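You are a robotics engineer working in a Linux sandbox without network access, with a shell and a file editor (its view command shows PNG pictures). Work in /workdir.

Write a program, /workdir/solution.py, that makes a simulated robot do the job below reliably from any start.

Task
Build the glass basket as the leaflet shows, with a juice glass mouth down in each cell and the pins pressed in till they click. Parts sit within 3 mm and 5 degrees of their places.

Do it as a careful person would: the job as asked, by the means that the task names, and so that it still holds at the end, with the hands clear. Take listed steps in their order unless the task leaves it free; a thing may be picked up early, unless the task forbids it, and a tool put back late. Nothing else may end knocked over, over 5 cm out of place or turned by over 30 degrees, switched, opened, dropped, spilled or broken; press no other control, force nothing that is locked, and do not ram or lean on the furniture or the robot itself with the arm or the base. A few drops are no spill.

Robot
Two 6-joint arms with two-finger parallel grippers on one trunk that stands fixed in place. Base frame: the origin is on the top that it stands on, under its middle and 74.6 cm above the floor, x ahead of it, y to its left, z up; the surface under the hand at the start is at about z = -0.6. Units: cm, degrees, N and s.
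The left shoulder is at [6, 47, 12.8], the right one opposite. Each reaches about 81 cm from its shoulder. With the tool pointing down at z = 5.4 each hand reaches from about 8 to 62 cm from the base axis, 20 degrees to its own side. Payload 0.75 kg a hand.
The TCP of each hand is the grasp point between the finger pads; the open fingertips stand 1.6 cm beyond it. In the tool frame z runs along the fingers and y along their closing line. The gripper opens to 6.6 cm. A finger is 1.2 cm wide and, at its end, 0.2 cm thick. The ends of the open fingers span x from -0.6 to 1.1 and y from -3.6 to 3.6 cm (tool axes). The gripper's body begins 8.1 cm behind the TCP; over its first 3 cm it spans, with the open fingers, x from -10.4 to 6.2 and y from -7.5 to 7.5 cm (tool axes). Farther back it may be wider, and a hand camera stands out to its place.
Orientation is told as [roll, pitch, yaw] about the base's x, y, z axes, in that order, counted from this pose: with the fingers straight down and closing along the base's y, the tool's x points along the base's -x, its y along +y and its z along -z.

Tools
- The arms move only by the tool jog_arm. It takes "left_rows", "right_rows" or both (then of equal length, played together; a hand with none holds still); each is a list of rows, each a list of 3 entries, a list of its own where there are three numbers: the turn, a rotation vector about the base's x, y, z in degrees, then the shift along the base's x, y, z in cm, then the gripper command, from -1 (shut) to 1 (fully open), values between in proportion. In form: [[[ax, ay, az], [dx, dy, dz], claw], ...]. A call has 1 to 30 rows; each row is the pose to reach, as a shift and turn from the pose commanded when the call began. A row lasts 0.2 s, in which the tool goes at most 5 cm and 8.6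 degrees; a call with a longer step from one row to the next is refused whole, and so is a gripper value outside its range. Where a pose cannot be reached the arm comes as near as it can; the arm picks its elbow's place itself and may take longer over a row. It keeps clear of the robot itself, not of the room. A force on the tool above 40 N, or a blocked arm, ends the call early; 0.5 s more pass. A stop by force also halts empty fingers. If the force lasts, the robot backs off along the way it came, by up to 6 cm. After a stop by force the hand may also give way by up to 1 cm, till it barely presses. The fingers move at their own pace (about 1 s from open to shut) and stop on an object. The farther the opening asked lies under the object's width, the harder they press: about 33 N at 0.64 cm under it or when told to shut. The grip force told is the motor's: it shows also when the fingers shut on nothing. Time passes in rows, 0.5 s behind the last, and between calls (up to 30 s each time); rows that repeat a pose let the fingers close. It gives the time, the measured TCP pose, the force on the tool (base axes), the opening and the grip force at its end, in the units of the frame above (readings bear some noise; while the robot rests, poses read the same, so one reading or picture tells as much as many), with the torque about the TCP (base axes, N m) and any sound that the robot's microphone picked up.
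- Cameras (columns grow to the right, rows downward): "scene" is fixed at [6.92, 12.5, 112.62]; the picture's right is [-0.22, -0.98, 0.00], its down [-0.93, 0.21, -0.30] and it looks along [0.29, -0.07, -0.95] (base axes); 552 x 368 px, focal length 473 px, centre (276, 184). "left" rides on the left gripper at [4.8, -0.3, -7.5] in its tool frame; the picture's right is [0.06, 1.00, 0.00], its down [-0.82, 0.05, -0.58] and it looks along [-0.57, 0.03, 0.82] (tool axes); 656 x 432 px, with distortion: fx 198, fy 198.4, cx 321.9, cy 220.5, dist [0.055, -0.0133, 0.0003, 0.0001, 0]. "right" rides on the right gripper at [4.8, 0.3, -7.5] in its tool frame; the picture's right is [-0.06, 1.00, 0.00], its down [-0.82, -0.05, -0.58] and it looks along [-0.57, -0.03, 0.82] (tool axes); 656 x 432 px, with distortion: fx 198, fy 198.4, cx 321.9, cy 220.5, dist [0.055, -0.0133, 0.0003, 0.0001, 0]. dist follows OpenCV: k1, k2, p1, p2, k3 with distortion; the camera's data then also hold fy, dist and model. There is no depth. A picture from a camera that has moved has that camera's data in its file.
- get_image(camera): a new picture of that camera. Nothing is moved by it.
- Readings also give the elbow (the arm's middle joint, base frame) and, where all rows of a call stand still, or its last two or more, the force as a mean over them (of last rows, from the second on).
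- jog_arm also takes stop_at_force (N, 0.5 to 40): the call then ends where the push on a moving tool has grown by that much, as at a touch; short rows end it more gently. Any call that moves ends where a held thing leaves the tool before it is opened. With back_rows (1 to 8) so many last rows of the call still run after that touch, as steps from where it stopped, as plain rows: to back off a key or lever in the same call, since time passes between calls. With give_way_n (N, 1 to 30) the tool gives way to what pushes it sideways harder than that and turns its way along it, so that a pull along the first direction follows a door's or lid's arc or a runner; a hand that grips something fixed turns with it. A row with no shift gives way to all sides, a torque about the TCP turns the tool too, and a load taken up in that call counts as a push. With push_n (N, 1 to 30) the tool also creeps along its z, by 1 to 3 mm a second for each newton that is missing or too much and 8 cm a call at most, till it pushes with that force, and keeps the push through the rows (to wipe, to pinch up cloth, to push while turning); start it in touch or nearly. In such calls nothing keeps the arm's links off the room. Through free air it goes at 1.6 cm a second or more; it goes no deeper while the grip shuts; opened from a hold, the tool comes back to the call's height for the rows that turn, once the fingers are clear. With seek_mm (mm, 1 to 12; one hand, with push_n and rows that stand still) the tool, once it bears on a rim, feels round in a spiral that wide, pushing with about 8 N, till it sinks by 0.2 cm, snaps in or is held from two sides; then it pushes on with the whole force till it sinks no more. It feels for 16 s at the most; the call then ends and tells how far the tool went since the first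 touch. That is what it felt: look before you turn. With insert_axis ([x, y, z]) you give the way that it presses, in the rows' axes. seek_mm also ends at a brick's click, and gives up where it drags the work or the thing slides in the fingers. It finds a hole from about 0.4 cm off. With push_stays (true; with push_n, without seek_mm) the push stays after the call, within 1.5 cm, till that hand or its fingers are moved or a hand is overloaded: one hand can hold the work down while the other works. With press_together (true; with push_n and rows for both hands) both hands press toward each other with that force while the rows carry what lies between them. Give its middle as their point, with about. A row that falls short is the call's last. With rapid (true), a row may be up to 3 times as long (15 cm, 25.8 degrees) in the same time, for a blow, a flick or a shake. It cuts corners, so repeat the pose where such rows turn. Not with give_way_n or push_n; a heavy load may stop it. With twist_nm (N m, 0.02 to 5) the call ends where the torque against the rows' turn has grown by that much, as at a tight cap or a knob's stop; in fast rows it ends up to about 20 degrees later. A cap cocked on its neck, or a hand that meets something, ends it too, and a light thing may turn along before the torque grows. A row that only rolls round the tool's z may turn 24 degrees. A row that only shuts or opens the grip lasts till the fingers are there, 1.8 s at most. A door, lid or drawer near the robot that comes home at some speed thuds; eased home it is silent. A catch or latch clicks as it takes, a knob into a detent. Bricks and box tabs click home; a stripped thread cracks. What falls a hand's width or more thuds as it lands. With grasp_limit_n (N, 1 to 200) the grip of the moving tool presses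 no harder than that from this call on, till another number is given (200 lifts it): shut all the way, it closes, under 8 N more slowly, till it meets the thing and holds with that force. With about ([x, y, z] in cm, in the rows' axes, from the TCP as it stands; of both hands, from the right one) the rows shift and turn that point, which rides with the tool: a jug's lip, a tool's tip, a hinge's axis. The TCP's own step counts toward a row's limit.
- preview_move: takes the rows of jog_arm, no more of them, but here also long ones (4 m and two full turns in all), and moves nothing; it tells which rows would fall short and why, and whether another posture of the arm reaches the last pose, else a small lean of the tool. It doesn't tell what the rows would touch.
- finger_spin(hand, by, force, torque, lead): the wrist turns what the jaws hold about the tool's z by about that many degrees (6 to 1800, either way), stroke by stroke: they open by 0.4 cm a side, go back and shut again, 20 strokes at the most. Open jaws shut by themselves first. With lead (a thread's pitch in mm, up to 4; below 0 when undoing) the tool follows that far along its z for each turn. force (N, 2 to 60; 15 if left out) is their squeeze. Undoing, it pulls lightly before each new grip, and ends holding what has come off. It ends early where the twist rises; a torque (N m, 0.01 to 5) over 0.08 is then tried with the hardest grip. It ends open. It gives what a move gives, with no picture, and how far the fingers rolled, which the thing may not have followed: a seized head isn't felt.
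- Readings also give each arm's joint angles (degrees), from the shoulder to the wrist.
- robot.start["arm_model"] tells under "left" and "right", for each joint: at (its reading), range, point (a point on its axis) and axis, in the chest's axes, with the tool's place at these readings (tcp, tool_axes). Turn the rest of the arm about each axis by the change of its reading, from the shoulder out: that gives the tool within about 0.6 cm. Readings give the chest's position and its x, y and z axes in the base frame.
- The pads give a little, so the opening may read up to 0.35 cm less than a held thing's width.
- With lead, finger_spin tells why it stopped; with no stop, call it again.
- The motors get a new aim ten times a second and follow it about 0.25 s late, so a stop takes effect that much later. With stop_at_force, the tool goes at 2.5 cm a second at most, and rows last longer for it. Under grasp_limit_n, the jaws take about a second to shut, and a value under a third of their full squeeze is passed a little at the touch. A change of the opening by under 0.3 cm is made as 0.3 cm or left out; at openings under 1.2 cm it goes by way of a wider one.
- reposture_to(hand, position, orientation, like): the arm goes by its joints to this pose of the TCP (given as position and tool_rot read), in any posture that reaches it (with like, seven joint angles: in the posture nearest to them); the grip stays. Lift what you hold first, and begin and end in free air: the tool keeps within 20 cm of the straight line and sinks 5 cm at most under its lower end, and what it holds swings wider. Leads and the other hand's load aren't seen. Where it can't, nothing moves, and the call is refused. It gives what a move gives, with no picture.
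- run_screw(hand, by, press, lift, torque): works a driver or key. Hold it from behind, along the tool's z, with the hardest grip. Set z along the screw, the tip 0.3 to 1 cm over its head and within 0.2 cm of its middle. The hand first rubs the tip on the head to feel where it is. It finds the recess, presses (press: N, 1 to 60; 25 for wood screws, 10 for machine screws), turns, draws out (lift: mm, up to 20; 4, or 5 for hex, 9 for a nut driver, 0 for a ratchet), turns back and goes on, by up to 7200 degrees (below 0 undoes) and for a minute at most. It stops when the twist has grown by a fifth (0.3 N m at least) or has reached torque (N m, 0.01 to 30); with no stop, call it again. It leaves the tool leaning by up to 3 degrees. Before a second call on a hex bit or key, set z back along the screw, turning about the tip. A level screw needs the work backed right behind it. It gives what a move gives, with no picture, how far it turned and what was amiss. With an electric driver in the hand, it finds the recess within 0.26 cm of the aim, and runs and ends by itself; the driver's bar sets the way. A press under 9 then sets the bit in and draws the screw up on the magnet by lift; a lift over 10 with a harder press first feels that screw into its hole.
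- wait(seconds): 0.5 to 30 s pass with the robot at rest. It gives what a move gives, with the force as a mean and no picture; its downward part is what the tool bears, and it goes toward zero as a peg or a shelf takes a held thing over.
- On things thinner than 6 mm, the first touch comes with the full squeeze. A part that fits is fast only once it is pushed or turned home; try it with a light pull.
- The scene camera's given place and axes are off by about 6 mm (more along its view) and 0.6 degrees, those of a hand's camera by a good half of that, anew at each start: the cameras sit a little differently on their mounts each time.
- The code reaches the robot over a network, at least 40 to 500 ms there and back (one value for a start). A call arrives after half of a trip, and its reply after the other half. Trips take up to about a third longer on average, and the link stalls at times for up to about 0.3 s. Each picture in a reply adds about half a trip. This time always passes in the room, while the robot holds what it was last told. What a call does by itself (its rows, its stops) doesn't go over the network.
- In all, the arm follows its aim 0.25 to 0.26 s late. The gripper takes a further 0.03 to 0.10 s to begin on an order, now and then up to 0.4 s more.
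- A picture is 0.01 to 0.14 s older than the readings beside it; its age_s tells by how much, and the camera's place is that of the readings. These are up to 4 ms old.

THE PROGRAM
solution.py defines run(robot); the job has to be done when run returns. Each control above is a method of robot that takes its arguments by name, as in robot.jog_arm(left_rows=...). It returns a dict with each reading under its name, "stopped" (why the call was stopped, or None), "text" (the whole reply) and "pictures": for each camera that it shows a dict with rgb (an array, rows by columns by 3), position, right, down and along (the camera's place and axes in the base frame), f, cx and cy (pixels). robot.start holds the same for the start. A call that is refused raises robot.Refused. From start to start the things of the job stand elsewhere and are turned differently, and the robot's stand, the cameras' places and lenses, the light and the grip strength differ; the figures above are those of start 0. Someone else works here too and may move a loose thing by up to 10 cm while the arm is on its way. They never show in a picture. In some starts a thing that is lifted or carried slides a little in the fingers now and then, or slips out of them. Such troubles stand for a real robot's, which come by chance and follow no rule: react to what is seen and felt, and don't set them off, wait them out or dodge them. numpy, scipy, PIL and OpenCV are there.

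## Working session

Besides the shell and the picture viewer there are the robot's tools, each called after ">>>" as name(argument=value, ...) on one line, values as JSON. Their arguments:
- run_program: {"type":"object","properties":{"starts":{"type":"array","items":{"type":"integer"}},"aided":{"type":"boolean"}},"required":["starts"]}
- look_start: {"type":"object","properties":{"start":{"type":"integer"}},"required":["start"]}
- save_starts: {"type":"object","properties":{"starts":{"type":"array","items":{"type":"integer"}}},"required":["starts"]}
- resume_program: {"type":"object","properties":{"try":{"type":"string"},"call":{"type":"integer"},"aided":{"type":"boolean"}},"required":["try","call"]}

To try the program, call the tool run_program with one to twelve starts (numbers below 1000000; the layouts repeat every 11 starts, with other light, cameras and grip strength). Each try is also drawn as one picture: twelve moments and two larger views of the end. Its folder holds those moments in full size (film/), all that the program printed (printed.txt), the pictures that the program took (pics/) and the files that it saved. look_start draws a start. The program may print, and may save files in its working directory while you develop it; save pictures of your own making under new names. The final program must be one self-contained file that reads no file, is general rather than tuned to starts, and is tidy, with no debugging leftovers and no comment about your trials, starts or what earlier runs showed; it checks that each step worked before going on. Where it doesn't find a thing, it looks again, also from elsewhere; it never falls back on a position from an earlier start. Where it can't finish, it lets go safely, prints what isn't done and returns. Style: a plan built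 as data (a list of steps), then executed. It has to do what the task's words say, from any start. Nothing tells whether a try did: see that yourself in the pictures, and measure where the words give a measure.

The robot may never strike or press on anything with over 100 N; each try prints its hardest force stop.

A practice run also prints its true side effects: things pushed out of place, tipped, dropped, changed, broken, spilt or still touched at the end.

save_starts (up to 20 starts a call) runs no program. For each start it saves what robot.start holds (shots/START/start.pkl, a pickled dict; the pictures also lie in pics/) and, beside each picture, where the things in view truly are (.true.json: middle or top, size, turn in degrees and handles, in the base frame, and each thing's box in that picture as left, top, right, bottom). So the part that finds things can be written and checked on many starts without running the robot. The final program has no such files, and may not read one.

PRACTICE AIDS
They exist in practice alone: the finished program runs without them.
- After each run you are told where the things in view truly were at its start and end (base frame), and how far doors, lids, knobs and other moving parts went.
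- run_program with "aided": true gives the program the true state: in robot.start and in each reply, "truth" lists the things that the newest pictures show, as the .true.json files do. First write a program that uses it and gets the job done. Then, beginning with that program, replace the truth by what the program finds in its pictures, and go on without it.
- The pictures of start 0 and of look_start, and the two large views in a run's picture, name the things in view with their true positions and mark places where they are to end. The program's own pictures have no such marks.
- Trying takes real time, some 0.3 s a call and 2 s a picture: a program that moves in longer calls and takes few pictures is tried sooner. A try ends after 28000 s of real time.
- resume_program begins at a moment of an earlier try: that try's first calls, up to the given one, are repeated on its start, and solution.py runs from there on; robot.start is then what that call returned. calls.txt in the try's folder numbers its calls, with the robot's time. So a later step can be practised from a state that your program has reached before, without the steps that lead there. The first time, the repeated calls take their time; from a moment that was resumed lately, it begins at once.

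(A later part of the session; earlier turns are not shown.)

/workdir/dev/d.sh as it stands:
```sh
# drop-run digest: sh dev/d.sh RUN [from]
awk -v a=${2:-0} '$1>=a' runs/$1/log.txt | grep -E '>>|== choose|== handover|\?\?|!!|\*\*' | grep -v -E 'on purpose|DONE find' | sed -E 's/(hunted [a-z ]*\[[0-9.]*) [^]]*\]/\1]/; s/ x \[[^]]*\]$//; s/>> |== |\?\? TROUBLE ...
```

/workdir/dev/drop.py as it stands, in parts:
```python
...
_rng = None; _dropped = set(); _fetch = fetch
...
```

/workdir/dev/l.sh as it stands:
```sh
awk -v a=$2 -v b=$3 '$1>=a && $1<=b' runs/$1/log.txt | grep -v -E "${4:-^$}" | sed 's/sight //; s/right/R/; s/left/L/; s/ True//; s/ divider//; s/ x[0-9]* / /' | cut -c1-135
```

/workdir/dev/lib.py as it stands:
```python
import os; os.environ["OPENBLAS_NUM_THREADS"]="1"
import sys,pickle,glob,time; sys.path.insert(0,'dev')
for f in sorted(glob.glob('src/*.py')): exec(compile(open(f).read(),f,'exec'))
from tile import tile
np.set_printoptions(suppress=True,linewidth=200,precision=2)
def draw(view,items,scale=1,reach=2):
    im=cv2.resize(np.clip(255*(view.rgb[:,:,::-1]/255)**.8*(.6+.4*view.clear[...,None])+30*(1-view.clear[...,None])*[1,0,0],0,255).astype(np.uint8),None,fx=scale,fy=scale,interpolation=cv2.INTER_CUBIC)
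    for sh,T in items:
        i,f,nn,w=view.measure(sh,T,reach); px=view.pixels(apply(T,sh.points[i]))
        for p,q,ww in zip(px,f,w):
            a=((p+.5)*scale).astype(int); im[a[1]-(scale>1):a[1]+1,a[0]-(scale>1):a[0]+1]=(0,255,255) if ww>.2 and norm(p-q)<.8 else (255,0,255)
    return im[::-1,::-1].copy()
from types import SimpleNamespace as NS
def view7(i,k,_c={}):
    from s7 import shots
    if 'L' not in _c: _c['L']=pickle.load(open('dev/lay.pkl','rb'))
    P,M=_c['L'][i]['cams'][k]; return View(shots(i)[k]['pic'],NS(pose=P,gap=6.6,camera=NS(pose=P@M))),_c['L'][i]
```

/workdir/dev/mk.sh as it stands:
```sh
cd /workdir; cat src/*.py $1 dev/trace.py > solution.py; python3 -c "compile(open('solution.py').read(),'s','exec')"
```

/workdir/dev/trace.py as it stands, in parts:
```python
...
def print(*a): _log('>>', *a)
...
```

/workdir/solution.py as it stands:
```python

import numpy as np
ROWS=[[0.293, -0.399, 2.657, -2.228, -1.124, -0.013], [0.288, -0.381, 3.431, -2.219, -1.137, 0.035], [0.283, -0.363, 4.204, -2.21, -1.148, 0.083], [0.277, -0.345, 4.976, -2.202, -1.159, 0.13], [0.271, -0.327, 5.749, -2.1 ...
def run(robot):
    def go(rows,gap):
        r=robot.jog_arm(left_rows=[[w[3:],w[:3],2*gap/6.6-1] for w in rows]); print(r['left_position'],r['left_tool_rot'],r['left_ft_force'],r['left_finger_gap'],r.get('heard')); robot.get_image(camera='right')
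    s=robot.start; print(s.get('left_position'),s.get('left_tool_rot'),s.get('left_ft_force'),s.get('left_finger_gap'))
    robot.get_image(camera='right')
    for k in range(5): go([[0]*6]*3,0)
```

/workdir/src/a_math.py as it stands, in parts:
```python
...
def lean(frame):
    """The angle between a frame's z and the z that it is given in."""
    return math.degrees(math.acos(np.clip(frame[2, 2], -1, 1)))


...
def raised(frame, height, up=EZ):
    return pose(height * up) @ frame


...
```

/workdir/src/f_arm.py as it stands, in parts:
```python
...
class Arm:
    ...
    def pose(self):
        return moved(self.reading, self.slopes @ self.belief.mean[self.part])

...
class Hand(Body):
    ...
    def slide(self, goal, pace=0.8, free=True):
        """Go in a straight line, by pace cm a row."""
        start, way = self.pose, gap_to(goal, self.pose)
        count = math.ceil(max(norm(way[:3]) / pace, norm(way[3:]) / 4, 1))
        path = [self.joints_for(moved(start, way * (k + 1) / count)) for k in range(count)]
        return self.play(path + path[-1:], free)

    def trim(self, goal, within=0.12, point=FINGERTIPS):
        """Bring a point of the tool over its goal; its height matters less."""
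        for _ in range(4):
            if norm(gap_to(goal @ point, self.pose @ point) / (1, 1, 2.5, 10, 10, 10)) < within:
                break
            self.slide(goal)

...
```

View /workdir/start0/pics/000_scene.png

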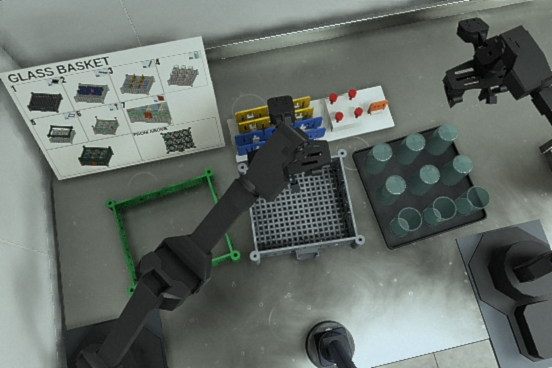

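```bash
cd /workdir && (sed '$d' dev/drop.py; cat <<'E'
SALT = 2; STEPS = [0, 5, 14, 15, 19]; DROPS = [5]
_choose = choose
def choose(scene, parts, *a):
    return _choose(scene, [p for p in parts if 45 < lean(p.pose) < 135] or parts, *a)
_let_go = let_go; _mis = []
def let_go(hand, up=EZ):
    if hand.load is not None and hand.load.kind is FRAME and not _mis:
        _mis.append(1); at = hand.pose; way = rot(_rng.uniform(0, 360) * EZ) @ EX * .65; print('MISPLACE', way)
        hand.slide(raised(at, 1.6)); hand.trim(pose(way) @ raised(at, 1.6)); hand.slide(pose(way) @ raised(at, .6), .3, free=False)
    _let_go(hand, up)
E
) > dev/drop2.py; sh dev/mk.sh dev/drop2.py; python3 -c "import ast;ast.parse(open('solution.py').read())"; cat src/j_hunt.py
```

```text
# ---------------------------------------------------------------- finding a part that has fallen

HUES = {"red": (0, 11), "orange": (22, 11), "yellow": (48, 13), "green": (135, 22), "blue": (215, 18), "glass": (175, 28)}
FALLEN = np.array([0.2, 0.2, 0.2, 1.5, 1.5, 1.5])
Still = namedtuple("Still", "pose")


def thinned(values, most):
    return values[np.random.default_rng(0).permutation(len(values))[:most]]


class Trace:
    """The patches of a part's colour in one picture, leaving out the parts of its kind that are accounted for."""

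    def __init__(self, scene, hand, part):
        self.view = view = copy(hand.look())
        view.camera = Still(hand.camera.pose)
        colour, blind = part.kind.shape.colours[0], (view.clear == 0).astype(np.uint8)
        for thing in scene.all(part.kind):
            if thing is not part:
                hull = cv2.convexHull(view.pixels(apply(thing.pose, thing.kind.shape.points)).astype(np.int32))
                cv2.polylines(cv2.fillConvexPoly(blind, hull, 1), [hull], True, 1, 8)
        hue, depth, value = np.moveaxis(cv2.cvtColor(view.rgb, cv2.COLOR_RGB2HSV), -1, 0)
        vivid = (view.map("tint") > 0.18) & (depth < 0.4) if colour == "glass" else (depth > 0.35) & (value > 25)
        patches = vivid & (np.abs(wrap(hue - HUES[colour][0])) < HUES[colour][1]) & (blind == 0)
        patches = cv2.medianBlur(patches.astype(np.uint8), 3)
        self.labels = cv2.connectedComponents(patches)[1]
        self.away = cv2.distanceTransform(1 - (patches | blind), cv2.DIST_L2, 3)
        self.border = patches > cv2.erode(patches, None)
        self.outline = np.zeros((0, 2), np.float32)

    def labels_at(self, points):
        column, row = np.clip(self.view.pixels(points) + 1.5, 0, np.add(self.labels.shape[::-1], 1)).astype(int).T
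        return np.pad(self.labels, 1)[row, column]

    def keep(self, points):
        """Take the patches on which these points lie to be the part's."""
        own = self.border & np.isin(self.labels, self.labels_at(points))
        self.outline = thinned(np.argwhere(own)[:, ::-1], 50).astype(np.float32)

    def misfit(self, clouds):
        """For each cloud of points, how far it lies off the patches, and their outline off it."""
        pixels = self.view.pixels(clouds).astype(np.float32)
        squares = ((pixels ** 2).sum(2, keepdims=True) - 2 * pixels @ self.outline.T).min(1) + (self.outline ** 2).sum(1)
        return np.log1p(sample(self.away, pixels) ** 2 / 4).mean(1) + np.log1p(np.abs(squares) / 9).sum(1) / 50


def likely_poses(traces, shape, spots, floor):
    """Poses in which a shape covers its patches: the best of many that touch the spots, bettered by chance steps."""
    chance, middle = np.random.default_rng(0), shape.points.mean(0)
    points = thinned(shape.points, 200) - middle

    def misfit(places, axes):
        clouds = points @ axes.transpose(0, 2, 1) + places[:, None]
        return sum(trace.misfit(clouds) for trace in traces) + np.maximum(floor - clouds[..., 2].min(1), 0) / 2

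    def bettered(place, turn):
        for size in np.geomspace(1, 0.03, 24):
            steps = size * chance.normal(size=(48, 6)) * (chance.random((48, 6)) < 0.6) * np.linspace(0, 1, 48)[:, None]
            places, axes = place + 2.5 * steps[:, :3], Rotation.from_rotvec(0.5 * steps[:, 3:]).as_matrix() @ turn
            misfits = misfit(places, axes)
            place, turn = places[misfits.argmin()], axes[misfits.argmin()]
        return misfits.min(), pose(place, turn) @ pose(-middle)

    found = []
    for _ in range(20):
        axes = Rotation.from_quat(chance.normal(size=(400, 4))).as_matrix()
        places = chance.choice(spots, 400) - (axes @ chance.choice(points, 400)[..., None])[..., 0]
        places[::2] = spots.mean(0)
        best = misfit(places, axes).argmin()
        found.append(bettered(places[best], axes[best]))
    return [frame for _, frame in sorted(found, key=lambda entry: entry[0])[:6]]


def lettering(view, frame):
    """How much darker the tag is where its word should be than at its other end."""
    rows = [[(0, y, -depth) for y in np.linspace(-1.5, 1.5, 20)] for depth in (TAG_WORD, TAG_HEIGHT - TAG_WORD)]
    pixels = view.pixels(apply(frame, rows))
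    word, blank = sample(view.map("orange"), pixels).mean(1)
    return np.clip(blank - word, -0.2, 0.2) * sample(view.clear, pixels).min()


def polished(scene, hand, part, views, frame):
    """Draw a pose onto the edges in several pictures. Returns how well it meets them, and the pose."""
    covariance = np.diag(3 * FALLEN) ** 2
    for reaches in (WIDE_REACHES[1:], CLOSE_REACHES):
        merits = []
        for view in views:
            fit = view.fit(scene.model(hand, part, frame), frame, covariance, np.zeros(6), reaches)
            frame = fit.pose
            covariance = np.linalg.inv(np.linalg.inv(covariance) + fit.information) + np.diag(WOBBLE) ** 2
            merits.append(fit.score * min(1, fit.count / 25) + (lettering(view, frame) if part.kind is TAG else 0))
    return np.mean(sorted(merits)[1:]) + 0.02 * frame[2, 2], frame


def hunt(scene, part):
    """Find a part round where it was last seen, however it lies, by its colour in pictures from several sides."""
    hand = scene.left if part.lost[1] > 0 else scene.right
    kind, floor = part.kind, scene.table.pose[2, 3]
    stand_by(scene, scene.other(hand))
    for distance, swing in ((24, 35), (32, -25)):
        traces, middle = [], np.r_[part.lost[:2], floor + 3]
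        for tilt, turn in ((25, -swing), (0, 0), (40, 0), (25, swing)):
            look_at(scene, hand, middle, distance + 8 * (kind is FRAME), tilt, turn)
            refresh(scene, scene.the(RACK), hand)
            traces.append(Trace(scene, hand, part))
        spots = np.mgrid[-22:22:0.4, -22:22:0.4, -2.8:13:0.4].reshape(3, -1).T + middle
        spots = spots[sum(trace.labels_at(spots) > 0 for trace in traces) > 1]
        for trace in traces:
            spots = thinned(spots, 30000)
            spots = spots[sample(trace.away, trace.view.pixels(spots)) < 3] if len(spots) else spots
        if len(spots) < 5:
            continue
        for trace in traces:
            trace.keep(spots)
        guesses = [frame @ flip for frame in likely_poses(traces, kind.shape, spots, floor)
                   for flip in (np.eye(4), overturned(kind.height))]
        merit, frame = max((polished(scene, hand, part, [trace.view for trace in traces], guess)
                            for guess in guesses + [part.pose]), key=lambda entry: entry[0])
        if merit > FAIR:
            if kind.turns is ROUND:
                frame = frame @ flat(0, 0, 0, bearing(frame[2]))
            part.put(scene.table, frame, FALLEN)
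            part.lost = None
            return
    raise Trouble(f"the {kind.name} is not to be found")
```

>>> run_program(starts=[1,2,5,7])

```text
start 1: the program ran to its end; ended at 357 s after 203 calls; force stops 0; side effects: none; picture: runs/024_start1/film.png
truly, at the start (base frame, cm): 
truly, at the end (base frame, cm): glass basket middle [33.7, 5.5, 3.2], turned -80.0 degrees; long divider middle [50.9, 4.3, 3.3], turned -81.0 degrees; short divider middle [56.9, 5.3, 3.3], turned -81.0 degrees; long divider middle [53.9, 4.8, 3.3], turned -81.0 degrees; short divider middle [59.8, 5.8, 3.3], turned -81.0 degrees; juice glass middle [26.6, -18.0, 4.8], turned 102.0 degrees; juice glass middle [28.4, -26.3, 4.8], turned 102.0 degrees; juice glass middle [39.3, 14.1, 4.9], turned 125.0 degrees; juice glass middle [34.9, -16.2, 4.8], turned 102.0 degrees; juice glass middle [36.7, -24.5, 4.8], turned 102.0 degrees; juice glass middle [38.5, -32.8, 4.8], turned 101.0 degrees; juice glass middle [43.2, -14.4, 4.8], turned 102.0 degrees; juice glass middle [45.0, -22.7, 4.8], turned 102.0 degrees; juice glass middle [46.8, -31.0, 4.8], turned 102.0 degrees; basket extender middle [34.0, 5.6, 8.4], turned -80.0 degrees; basket tag middle [58.7, -21.0, 3.2], turned -81.0 degrees
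built 5 / 25 troubles 2 125 the frame does not sit right

start 2: the program ran to its end; ended at 521 s after 218 calls; force stops 0; side effects: none; picture: runs/024_start2/film.png
truly, at the start (base frame, cm): 
truly, at the end (base frame, cm): glass basket middle [32.9, -2.8, 3.0], turned -98.0 degrees; long divider middle [50.7, -3.6, 3.1], turned -96.0 degrees; short divider middle [56.7, -4.3, 3.1], turned -96.0 degrees; long divider middle [53.7, -4.0, 3.1], turned -96.0 degrees; short divider middle [59.7, -4.6, 3.1], turned -96.0 degrees; juice glass middle [22.6, -25.7, 4.5], turned 114.0 degrees; juice glass middle [21.0, -33.2, 4.7], turned 91.0 degrees; juice glass middle [21.1, -41.6, 4.6], turned 90.0 degrees; juice glass middle [29.6, -24.6, 4.6], turned 89.0 degrees; juice glass middle [29.6, -33.1, 4.6], turned 90.0 degrees; juice glass middle [29.6, -41.6, 4.6], turned 90.0 degrees; juice glass middle [38.1, -24.6, 4.6], turned 90.0 degrees; juice glass middle [38.1, -33.1, 4.6], turned 90.0 degrees; juice glass middle [38.1, -41.6, 4.6], turned 90.0 degrees; basket extender middle [33.3, -2.8, 8.2], turned -98.0 degrees; basket tag middle [51.4, -30.1, 3.0], turned -96.0 degrees
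built 4 / 25 troubles 6 143 the frame does not sit right

start 5: the program ran to its end; ended at 393 s after 199 calls; force stops 0; side effects: none; picture: runs/024_start5/film.png
truly, at the start (base frame, cm): 
truly, at the end (base frame, cm): glass basket middle [29.0, -1.8, 3.5], turned -91.0 degrees; long divider middle [48.8, -1.5, 3.6], turned -88.0 degrees; short divider middle [54.8, -1.3, 3.6], turned -88.0 degrees; long divider middle [51.8, -1.4, 3.6], turned -88.0 degrees; short divider middle [57.8, -1.2, 3.6], turned -88.0 degrees; juice glass middle [35.8, 6.4, 5.2], turned -38.0 degrees; juice glass middle [20.7, -31.5, 5.1], turned 94.0 degrees; juice glass middle [21.3, -40.0, 5.1], turned 94.0 degrees; juice glass middle [28.7, -22.5, 5.1], turned 93.0 degrees; juice glass middle [29.2, -31.0, 5.1], turned 94.0 degrees; juice glass middle [29.7, -39.5, 5.1], turned 94.0 degrees; juice glass middle [37.2, -22.0, 5.1], turned 94.0 degrees; juice glass middle [37.7, -30.5, 5.1], turned 94.0 degrees; juice glass middle [38.2, -38.9, 5.1], turned 94.0 degrees; basket extender middle [29.4, -1.8, 8.7], turned -91.0 degrees; basket tag middle [53.4, -27.6, 3.5], turned -88.0 degrees
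built 5 / 25 troubles 2 124 the frame does not sit right

start 7: the program ran to its end; ended at 395 s after 226 calls; force stops 0; side effects: none; picture: runs/024_start7/film.png
truly, at the start (base frame, cm): 
truly, at the end (base frame, cm): glass basket middle [32.2, 5.6, 3.2], turned -102.0 degrees; long divider middle [49.7, 1.4, 3.3], turned -98.0 degrees; short divider middle [55.7, 0.5, 3.3], turned -98.0 degrees; long divider middle [52.7, 0.9, 3.3], turned -98.0 degrees; short divider middle [58.6, 0.1, 3.3], turned -98.0 degrees; juice glass middle [40.7, 11.5, 4.9], turned -179.0 degrees; juice glass middle [18.4, -26.4, 4.8], turned 93.0 degrees; juice glass middle [18.8, -34.8, 4.8], turned 92.0 degrees; juice glass middle [26.7, -17.5, 4.8], turned 92.0 degrees; juice glass middle [26.9, -26.0, 4.8], turned 92.0 degrees; juice glass middle [27.3, -34.5, 4.8], turned 92.0 degrees; juice glass middle [35.1, -17.1, 4.8], turned 92.0 degrees; juice glass middle [35.4, -25.6, 4.8], turned 92.0 degrees; juice glass middle [35.8, -34.1, 4.8], turned 92.0 degrees; basket extender middle [32.6, 5.5, 8.4], turned -102.0 degrees; basket tag middle [49.4, -25.1, 3.2], turned -98.0 degrees
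built 5 / 25 troubles 2 130 the frame does not sit right
```

```bash
cd /workdir && for s in 1 2 5 7; do echo "== $s"; sh dev/d.sh 024_start$s | cut -c1-170 | head -32; done
```

```text
== 1
20 choose glass 0.0 R tip [0 0 -6.6] tilt 180 ;30 DROP glass;46 hunted glass [.84] at [33 -34.6 2.62] z [.79 .59 -.15];48 choose glass 2.0 R tip [.9 0 -6] tilt 90 ;63 han
100 choose frame 0.2 L tip [0 11.6 -2.6] tilt 0 ;118 MISPLACE [.36 -.54 0];125 frame does not sit R;132 choose frame 0.1 R tip [0 11.6 -2.6] tilt 10 ;154 DONE
154 choose pin 0.0 R tip [.34 0 -1.43] tilt 25 ;182 DONE
182 choose pin 5.4 R tip [-.04 0 .12] tilt 16 ;199 !! {'heard': 'snap'};203 DONE

== 2
18 choose glass 0.0 R tip [0 0 -6.6] tilt 180 ;27 DROP glass;51 glass is not to be found;71 glass is not to be found;91 glass is not to be found;111 glass is not to be fo
118 choose frame 0.1 L tip [0 11.6 -2.6] tilt 0 ;136 MISPLACE [-.59 -.26 0];143 frame does not sit R;150 choose frame 0.1 L tip [0 11.6 -2.6] tilt 10 ;171 DONE
171 choose pin 0.0 R tip [.34 0 -1.43] tilt 25 ;199 DONE
199 choose pin 4.0 R tip [0 0 0] tilt 0 ;214 !! {'heard': 'snap'};218 DONE

== 5
18 choose glass 0.0 R tip [0 0 -6.6] tilt 180 ;27 DROP glass;43 hunted glass [.73] at [23.2 -20.2 3.04] z [0 1 -.04];45 choose glass 2.8 R tip [-.8 0 -6.21] tilt 75 ;56 *
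98 choose frame 0.1 L tip [0 11.6 -2.6] tilt 10 ;116 MISPLACE [-.55 .34 0];124 frame does not sit R;131 choose frame 0.2 L tip [0 11.6 -2.6] tilt 10 ;153 DONE
153 choose pin 0.0 R tip [.34 0 -1.43] tilt 25 ;181 DONE
181 choose pin 4.0 R tip [0 0 0] tilt 0 ;195 !! {'heard': 'snap'};199 DONE

== 7
24 choose glass 0.0 R tip [0 0 -6.6] tilt 180 ;33 DROP glass;49 hunted glass [.76] at [21.7 -15.2 2.57] z [.05 1 -.03];51 choose glass 2.7 R tip [.8 0 -6.21] tilt 75 ;62 
101 choose frame 0.1 L tip [0 11.6 -2.6] tilt 10 ;121 MISPLACE [-.52 -.39 0];130 frame does not sit R;137 choose frame 0.1 L tip [0 11.6 -2.6] tilt 10 ;160 DONE
160 choose pin 0.0 R tip [.34 0 -1.43] tilt 25 ;204 DONE
204 choose pin 4.3 R tip [0 0 0] tilt 0 ;222 !! {'heard': 'snap'};226 DONE
```

```bash
cd /workdir && sh dev/l.sh 024_start2 24 52 'xxx' | cut -c1-130| head -40; python3 - <<'E'
import pickle
T=pickle.load(open('/workdir/runs/024_start2/trace.pkl','rb')); print([(t['n'],t['lost'].round(1).tolist()) for t in T['traces'][:8]])
E
ls dev; python3 dev/show.py 024_start2 2 1 r36 r38 r40 r42
```

```text
24 grip R 0 5.25 32.6 moved [-0 .04 .04 -.11 -.17 -.1]
25 slide R [23.1 -26.6 11.7] off [-.06 -.04 .01 -.07 .04 .01] F [.8 -.2 -5.1] gap 5.25
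26 slide R [23 -26.7 13.2] off [.06 .03 .07 -.02 -.05 -.09] F [-.4 -.2 -5] gap 5.25
27 slide R [23.2 -26.4 13.3] off [-.13 -.3 -.12 -.61 .34 -.27] F [1.9 3 1] gap 5.25
27 >> DROP glass
28 grip R 6.6 6.55 0.0 moved [.11 -.05 .12 .43 -.49 -.21]
29 slide R [22.4 -28.1 18.7] off [.05 .01 .14 .26 -.16 .02] F [.6 -.2 -4.1] gap 6.55
29 ?? TROUBLE dropped on purpose
30 grip R 0 0.0 25.7 moved [.06 -.03 .12 .11 -.06 .11]
31 travel R [16.8 -18.3 30.4] off [-.04 .82 -.58 -.54 .11 .56] q [70 -31 113 1 61 -5]
32 grip R 6.6 6.6 0.0 moved [.03 .04 .04 .15 .12 .02]
33 travel R [28.8 -7.13 29.8] off [.04 .24 .09 .32 .33 .49] q [64 8 69 -8 83 18]
34 R pic34 basket 0.93 n1200 [-.09 .01 -.13 -.12 .12 -.07] at [33.7 -2.28 6.39]
34 seek R pic34 basket 0.93 n1200 [-.09 .01 -.13 -.12 .12 -.07] at [33.7 -2.28 6.39]
35 travel R [16.7 -18.3 30.4] off [-.22 -.1 .12 .23 .01 .22] q [69 -33 113 1 62 -5]
36 travel R [18.8 -26.6 18.2] off [-.16 -.13 -.31 -.78 .26 .24] q [79 -28 130 -28 73 82]
37 R pic37 rack 0.72 n545 [.09 -.02 .25 .35 -.13 .04] at [50.9 -3.76 -.67]
38 travel R [25.5 -25 18.8] off [.22 -.18 -.04 .29 -.17 -.64] q [49 -13 111 -2 80 11]
39 R pic39 rack 0.67 n652 [.25 -.02 -.12 -.24 -.11 -0] at [51 -3.73 -.71]
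40 travel R [14.9 -27.5 16.4] off [-.31 -.13 .21 .1 .58 .76] q [104 -32 140 -43 78 106]
41 R pic41 rack 0.63 n525 [-.19 -.13 -.07 -.2 -.02 -.21] at [50.9 -3.82 -.69]
42 travel R [23.6 -28.9 18.7] off [.42 -.41 -.37 -.42 .38 -1.2] q [35 -27 126 12 70 -55]
43 R pic43 rack 0.77 n302 [.15 -.04 .15 -.16 -.31 -.43] at [50.9 -3.84 -.68]
44 travel R [23.9 -32 26.1] off [.13 -.12 .19 .16 -.83 -.45] q [28 -30 113 13 88 -64]
45 R pic45 rack 0.65 n516 [-.14 -.03 .04 .01 .05 .4] at [50.8 -3.9 -.67]
46 travel R [24.9 -25.5 26.7] off [.03 .28 -.12 -.64 .1 .46] q [50 -13 97 -3 96 12]
47 R pic47 rack 0.77 n710 [.18 .04 -.09 -.08 .05 .12] at [51 -3.84 -.69]
48 travel R [6.68 -28.6 19.8] off [-.3 -0 .17 -.25 .26 .56] q [132 -24 132 -41 100 126]
49 R pic49 rack 0.63 n467 [-.06 -.18 .1 .03 -.1 -.42] at [50.9 -3.96 -.7]
50 travel R [14.7 -26 25.1] off [.03 -.11 .13 .28 -.13 -.37] q [91 -28 116 -28 92 92]
51 R pic51 rack 0.67 n489 [-.05 .11 -.01 .05 .04 .46] at [50.9 -3.88 -.71]
51 ?? TROUBLE the glass is not to be found
52 travel R [16.7 -18.5 30.3] off [.15 -.11 -.06 .16 -.07 -.7] q [69 -33 114 0 61 -4]
[(37, [23.6, -26.3, 15.7]), (39, [23.6, -26.3, 15.7]), (41, [23.6, -26.3, 15.7]), (43, [23.6, -26.3, 15.7]), (45, [23.6, -26.3, 15.7]), (47, [23.6, -26.3, 15.7]), (49, [23.6, -26.3, 15.7]), (51, [23.6, -26.3, 15.7])]
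ba0.pkl
ba1.pkl
ba2.pkl
ba3.pkl
base0.py
c1.py
crop.py
d.sh
drop.py
drop2.py
e1.py
e2.py
e3.py
e4.py
e5.py
e6.py
ed.py
exp_head.py
g1.py
g2.py
g3.py
g4.py
g5.py
g6.py
g7.pkl
g7.py
g8.py
geo.py
j1.py
j2.py
k1.py
l.sh
lay.pkl
lay2.pkl
lay2.py
lib.py
m1.py
m2.py
m3.py
m4.py
m5.py
m6.py
m7.py
m8.py
m9.py
mk.sh
mount0.pkl
off.py
p.sh
p1.py
p2.py
p3.py
p4.py
rect.py
rect2.py
s7.py
sc.py
show.py
sum.sh
t1.py
t10.py
t2.py
t3.py
t4.py
t5.py
t6.py
t7.py
t8.py
t9.py
tile.py
trace.py
vis0.pyTraceback (most recent call last):
  File "/workdir/dev/show.py", line 22, in <module>
    else: im=cv2.resize((255*(loadpic(d,n)['rgb'][::-1,::-1,::-1]/255)**.8).astype(np.uint8),None,fx=sc,fy=sc,interpolation=cv2.INTER_CUBIC)
                              ~~~~~~~^^^^^
  File "/workdir/dev/show.py", line 6, in loadpic
    k=[int(l.split()[0]) for l in open(d+'/calls.txt') if 'get_image' in l].index(n)
ValueError: 36 is not in list
```

```bash
cd /workdir && python3 dev/show.py 024_start2 4 2 r37:230,130,430,330 r39:230,130,430,330 r41:230,130,430,330 r43:230,130,430,330
```

```text
(no output)
```

View /workdir/v/a.png

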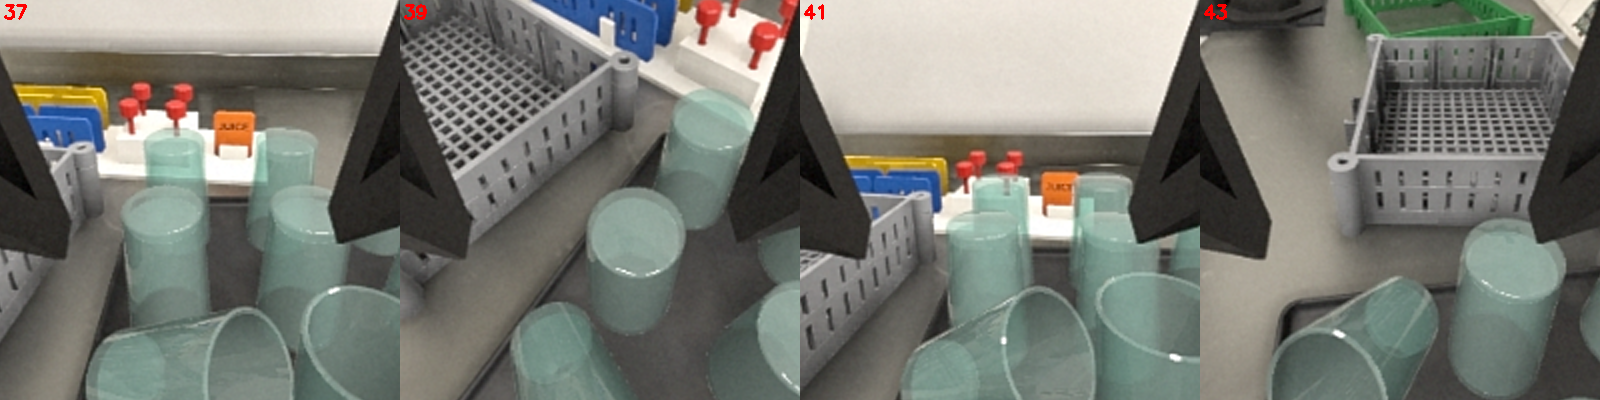

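```bash
cd /workdir && cat dev/j2.py; cat src/d_vision.py
```

```text
from lib import *
for r,ns in (('015_start13',(60,61,62,64)),('015_start16',(93,94,96)),('014_start11',(102,103,105))):
    M=pickle.load(open(f'runs/{r}/trace.pkl','rb'))['moves']
    for m in M:
        if m['n'] in ns or m['n']==ns[0]-2:
            a=Arm(Belief(),np.array([6,47 if m['side']=='left' else -47,12.8]),None)
            print(r,m['n'],'q0',m['q0'][:3],'aim',m['path'][-1][:3],'q',m['q'][:3],'cmd',a.inverse(m['C'])[:3])


# ---------------------------------------------------------------- seeing

REPEATING = ("slot", "grid")
BLUR = 0.25
PLAIN, SURE, FAIR = 0.8, 0.56, 0.4
WIDE_REACHES, CLOSE_REACHES = (12, 8, 6, 4, 4, 3, 2, 2), (6, 4, 3, 2, 2)
TURNS = spokes(12)[:, :2].astype(np.float32)
FINGER_OUTLINE = np.array([[-4, 0.3, -6.3], [-1.3, 0, -5.5], [-0.09, 0, 1.6], [0.86, 0, 1.6], [0.86, 0.22, 1.6],
                           [2.1, 2.15, -3.75], [2.3, 4.0, -4], [2.3, 6.5, -4], [-3, 9, -5.5]])
Fit = namedtuple("Fit", "score count pose step information")


def sample(image, pixels):
    grid = pixels.astype(np.float32).reshape(len(pixels), -1, 2)
    return cv2.remap(image, grid, None, cv2.INTER_LINEAR).reshape(pixels.shape[:-1])


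def hidden(points, eye, blocks):
    start = blocks[:, :3, :3] @ eye + blocks[:, :3, 3]
    rays = ((points - eye) @ blocks[:, :3, :3].reshape(-1, 3).T).reshape(len(points), len(blocks), 3) + 1e-9
    middle, half = -start / rays, 1 / np.abs(rays)
    enter, leave = (middle - half).max(2), (middle + half).min(2)
    return ((enter < leave) & (enter < 1) & (enter > 0)).any(1)


def tint(r, g, b):
    return np.maximum(1.5 * (g + b) - 3 * r - 4 * np.maximum(np.abs(g - b) - 0.1, 0), -0.1) / np.sqrt(g + 0.1)


def glassiness(r, g, b):
    """Glass tints what lies behind it, and draws that toward its own brightness."""
    tinted = tint(r, g, b)
    level = float(np.median(np.append(g[(tinted > 0.35) & (g > 0.43)], 0.9)))
    return 0.85 * tinted - 0.55 * np.sqrt((r - 0.79 * level) ** 2 + (g - level) ** 2 + (b - level) ** 2)


class View:
    """A hand camera's picture; it holds for as long as the hands rest."""

    def __init__(self, picture, hand):
        self.camera = hand.camera
        self.focal = np.array([picture["f"], picture["fy"]])
        self.centre = np.array([picture["cx"], picture["cy"]]) - 0.5
        self.dist = picture["dist"][:4]
        rgb = cv2.GaussianBlur(picture["rgb"].astype(np.float32), (0, 0), 0.6)
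        fingers = np.zeros(rgb.shape[:2], np.uint8)
        for side in (1, -1):
            outline = (FINGER_OUTLINE + hand.gap / 2 * EY) * (1, side, 1)
            cv2.fillPoly(fingers, [self.pixels(apply(hand.pose, outline)).round().astype(np.int32)], 1)
        self.clear = 1 - cv2.dilate(fingers, np.ones((7, 7))).astype(np.float32)
        plain = rgb[::4, ::4][(fingers[::4, ::4] == 0) & (rgb[::4, ::4].max(2) < 245)] + 1
        self.rgb = rgb / np.median(plain / plain.mean(1, keepdims=True), axis=0)
        self.maps, self.falls = {}, {}

    def map(self, colour):
        """How much each pixel has of a colour."""
        if colour not in self.maps:
            r, g, b = np.moveaxis(self.rgb, -1, 0) / 130
            self.maps[colour] = {
                "grey": lambda: np.sqrt(1.1 * (r + g + b)),
                "dark": lambda: -np.log(np.maximum(r, g) + 0.06) / 2,
                "white": lambda: np.minimum(r, b),
                "paper": lambda: cv2.morphologyEx(np.minimum(r, b), cv2.MORPH_CLOSE, np.ones((9, 9))) / 2,
                "blue": lambda: b - (r + g) / 2,
                "yellow": lambda: np.minimum(r, 1.3 * g) - b,
                "green": lambda: g - (r + b) / 2,
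                "red": lambda: r - (g + b) / 2,
                "orange": lambda: r - b,
                "tint": lambda: tint(r, g, b),
                "glass": lambda: glassiness(r, g, b),
            }[colour]()
        return self.maps[colour]

    def pixels(self, points):
        camera = self.camera.pose
        points = (points - camera[:3, 3]) @ camera[:3, :3]
        x, y = np.moveaxis(points[..., :2] / np.maximum(points[..., 2:], 0.4 * norm(points)[..., None]), -1, 0)
        k1, k2, p1, p2 = self.dist
        r2 = x * x + y * y
        scale = 1 + r2 * (k1 + k2 * r2) + 2 * (p1 * y + p2 * x)
        return np.stack([x * scale + p2 * r2, y * scale + p1 * r2], -1) * self.focal + self.centre

    def edges(self, shape, frame, fine=True, most=1200):
        """The shape's edge points in view: index, pixel, outward direction, on silhouette, lit from above."""
        camera = inv(frame) @ self.camera.pose
        back = unit(camera[:3, 3] - shape.points)
        facing = (shape.face_a * back).sum(1)
        shows_a, shows_b = facing > 0, (shape.face_b * back).sum(1) > 0
        shown = np.where(shape.kinds == "slot", facing > 0.68, (shows_a != shows_b) | (shows_a & (shape.kinds != "mantle")))
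        shown &= (back @ camera[:3, 2] < -0.41) & (fine | ~np.isin(shape.kinds, REPEATING))
        index = np.flatnonzero(shown)
        if len(index):
            index = index[sample(self.clear, self.pixels(apply(frame, shape.points[index]))) > 0.99]
        if len(index) > most:
            index = index[np.linspace(0, len(index) - 1, most).astype(int)]
        index = index[~hidden(shape.points[index], camera[:3, 3], shape.blocks)]
        points, silhouette = apply(frame, shape.points[index]), shows_a[index] != shows_b[index]
        a, b = shape.face_a[index] @ frame[:3, :3].T, shape.face_b[index] @ frame[:3, :3].T
        swap = b[:, 2:] > a[:, 2:]
        a, b = np.where(swap, b, a), np.where(swap, a, b)
        pixels = self.pixels(points)
        across = unit(self.pixels(points + 0.01 * unit(np.cross(a, b))) - pixels)[:, ::-1] * (1, -1)
        outward = self.pixels(points + 0.01 * np.where(silhouette[:, None], a + b, b - a)) - pixels
        across *= np.sign((outward * across).sum(1))[:, None]
        lit = (a[:, 2] > 0.6) & np.where(swap[:, 0], shows_b[index], shows_a[index])
        telling = silhouette | lit | (shape.colours[index] == "grey")
        return [values[telling] for values in (index, pixels, across, silhouette, lit)]

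    def contrast(self, fall, colours, silhouette, lit):
        """How much edge points look as they should, given how a map falls across each."""
        grey = fall(self.map("grey"))
        strength = np.maximum(grey, -np.where(lit, 0.3 * silhouette, 1)[:, None] * grey)
        for colour in set(colours) - {"grey"}:
            mixed = np.maximum(fall(self.map(colour)), 0) * silhouette[:, None]
            mixed += strength * (lit * (1 - 0.5 * silhouette))[:, None]
            strength[colours == colour] = mixed[colours == colour]
        return strength

    def measure(self, shape, frame, reach):
        """Where the shape's edges truly run, sought up to reach pixels to both sides."""
        index, pixels, across, silhouette, lit = self.edges(shape, frame, fine=reach <= 3)
        if not len(index):
            return index, pixels, across, np.zeros(0)
        steps = np.arange(-reach - 1.5, reach + 1.6, 0.5)
        lines, aside = pixels[:, None] + steps[:, None] * across[:, None], across[:, None, ::-1] * (0.8, -0.8)

        def fall(image):
            profile = sample(image, lines + aside) + sample(image, lines - aside)
            return (profile[:, :-4] - profile[:, 4:]) / 2

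        strength = self.contrast(fall, shape.colours[index], silhouette, lit) * (sample(self.clear, lines[:, 2:-2]) > 0.5)
        before, here, after, steps = strength[:, :-2], strength[:, 1:-1], strength[:, 2:], steps[3:-3]
        merit = ((here >= before) & (here > after)) * np.minimum(here, 0.25) * np.exp(-1.4 * (steps / reach) ** 2)
        best = np.arange(len(index)), merit.argmax(1)
        weight = np.clip((here[best] - 0.03) / 0.15, 0, 1) * (merit[best] > 0)
        offset = steps[best[1]] + 0.25 * (after - before)[best] / np.maximum(2 * here - before - after, 1e-6)[best]
        return index, pixels + (offset * (weight > 0))[:, None] * across, across, weight

    def slopes(self, colour):
        """For each of twelve directions, whether a colour's map falls that way at or near each pixel."""
        if colour not in self.falls:
            image = cv2.GaussianBlur(self.map(colour), (0, 0), 0.8)
            rise = np.stack([cv2.Sobel(image, -1, 1, 0), cv2.Sobel(image, -1, 0, 1)], -1)
            met = (cv2.dilate(np.clip(-rise @ turn / 0.6 - 0.15, 0, 1) * self.clear, np.ones((5, 5))) for turn in TURNS)
            self.falls[colour] = np.stack([np.pad(np.where(self.clear, cv2.GaussianBlur(layer, (0, 0), 1.5), 0.2), 1,
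                                                  constant_values=0.2) for layer in met])
        return self.falls[colour]

    def rate(self, shape, frame, steps):
        """Roughly how well the outline meets edges, after each of many steps off a pose."""
        index, _, across, silhouette, lit = self.edges(shape, frame, fine=False, most=200)
        useful = np.where(shape.colours[index] == "grey", lit, silhouette)
        index, turn = index[useful], (across[useful] @ TURNS.T).argmax(1)
        axes = Rotation.from_rotvec(steps[:, 3:], degrees=True).as_matrix() @ frame[:3, :3]
        pixels = self.pixels(shape.points[index] @ axes.transpose(0, 2, 1) + frame[:3, 3] + steps[:, None, :3]) + 1.5
        column, row = np.moveaxis(np.clip(pixels, 0, np.add(self.clear.shape[::-1], 1)).astype(int), -1, 0)
        total = np.zeros(len(steps))
        for colour in set(shape.colours[index]):
            own = shape.colours[index] == colour
            total += self.slopes(colour)[turn[own], row[:, own], column[:, own]].sum(1)
        return total / (len(index) + 15)

    def search(self, shape, guesses, span, most):
        """Poses on the guesses' level, up to span to their sides, where the outline meets edges."""
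        near, far = np.arange(-2.75, 3, 0.5), 6.0 * np.arange(-round(span / 6), round(span / 6) + 1)
        steps, found = np.pad(list(product(near, near)), ((0, 0), (0, 4))), []
        for guess, x, y in product(guesses, far, far):
            frame = pose((x, y, 0)) @ guess
            rates = self.rate(shape, frame, steps)
            found.append((rates.max(), moved(frame, steps[rates.argmax()])))
        chosen = []
        for _, frame in sorted(found, key=lambda entry: -entry[0]):
            if len(chosen) < most and all(norm(gap_to(frame, other) / (1.5, 1.5, 1.5, 9, 9, 9)) > 1 for other in chosen):
                chosen.append(frame)
        return chosen

    def fit(self, shape, prior, covariance, step, reaches):
        """Draw a shape onto its edges, from a step off the prior pose and held to that by its covariance.

        A seventh unknown takes up the part of a pixel by which blur swells every outline.
        """
        stiffness, step = block_diag(np.linalg.inv(covariance), BLUR ** -2), np.r_[step, 0]
        for reach in reaches:
            index, targets, across, weight = self.measure(shape, moved(prior, step[:6]), reach)
            if len(index) < 6:
                return Fit(0.0, len(index), prior, np.zeros(6), np.zeros((6, 6)))
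            for _ in range(3):
                frame = moved(prior, step[:6])
                points = apply(frame, shape.points[index])
                misses = ((targets - self.pixels(points + 0.01 * np.eye(4, 3)[:, None])) * across).sum(2) - step[6]
                miss, pull = misses[3], (misses[3] - misses[:3]).T * 100
                slope = np.c_[pull, np.radians(np.cross(points - frame[:3, 3], pull)), np.ones(len(miss))]
                trust = weight / (1 + (4 * miss / reach) ** 2) * min(1, 150 / len(miss)) * (4 / reach) ** 2
                known = slope.T @ (slope * trust[:, None]) + stiffness
                step = step + np.linalg.solve(known, slope.T @ (trust * miss) - stiffness @ step)
        _, kind, counts = np.unique(shape.kinds[index], return_inverse=True, return_counts=True)
        met = np.bincount(kind, np.minimum(1, 2 * weight) * np.exp(-miss ** 2)) / counts
        score = math.exp(np.average(np.log(met + 0.02), weights=np.minimum(counts, 40)) - (step[6] / 1.5) ** 4)
        information = known - stiffness - np.outer(known[6], known[6]) / known[6, 6]
        return Fit(score, len(index), moved(prior, step[:6]), step[:6], information[:6, :6])

    def locate(self, shape, prior, covariance):
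        """The best fit of a shape near a pose, also where that is much farther off than it should be."""
        best = self.fit(shape, prior, covariance, np.zeros(6), CLOSE_REACHES)
        if best.score > PLAIN:
            return best
        steps = np.random.default_rng(0).multivariate_normal(np.zeros(6), covariance, 2400) * np.linspace(1, 4, 2400)[:, None]
        starts = [(step, CLOSE_REACHES) for step in steps[np.argsort(-self.rate(shape, prior, steps))[:4]]]
        fits = [self.fit(shape, prior, covariance, *start) for start in starts + [(step, WIDE_REACHES) for step in steps[:3]]]
        return max([best] + fits, key=lambda fit: fit.score * min(1, fit.count / 20)
                   - 0.015 * math.sqrt(fit.step @ np.linalg.solve(covariance, fit.step)))
```

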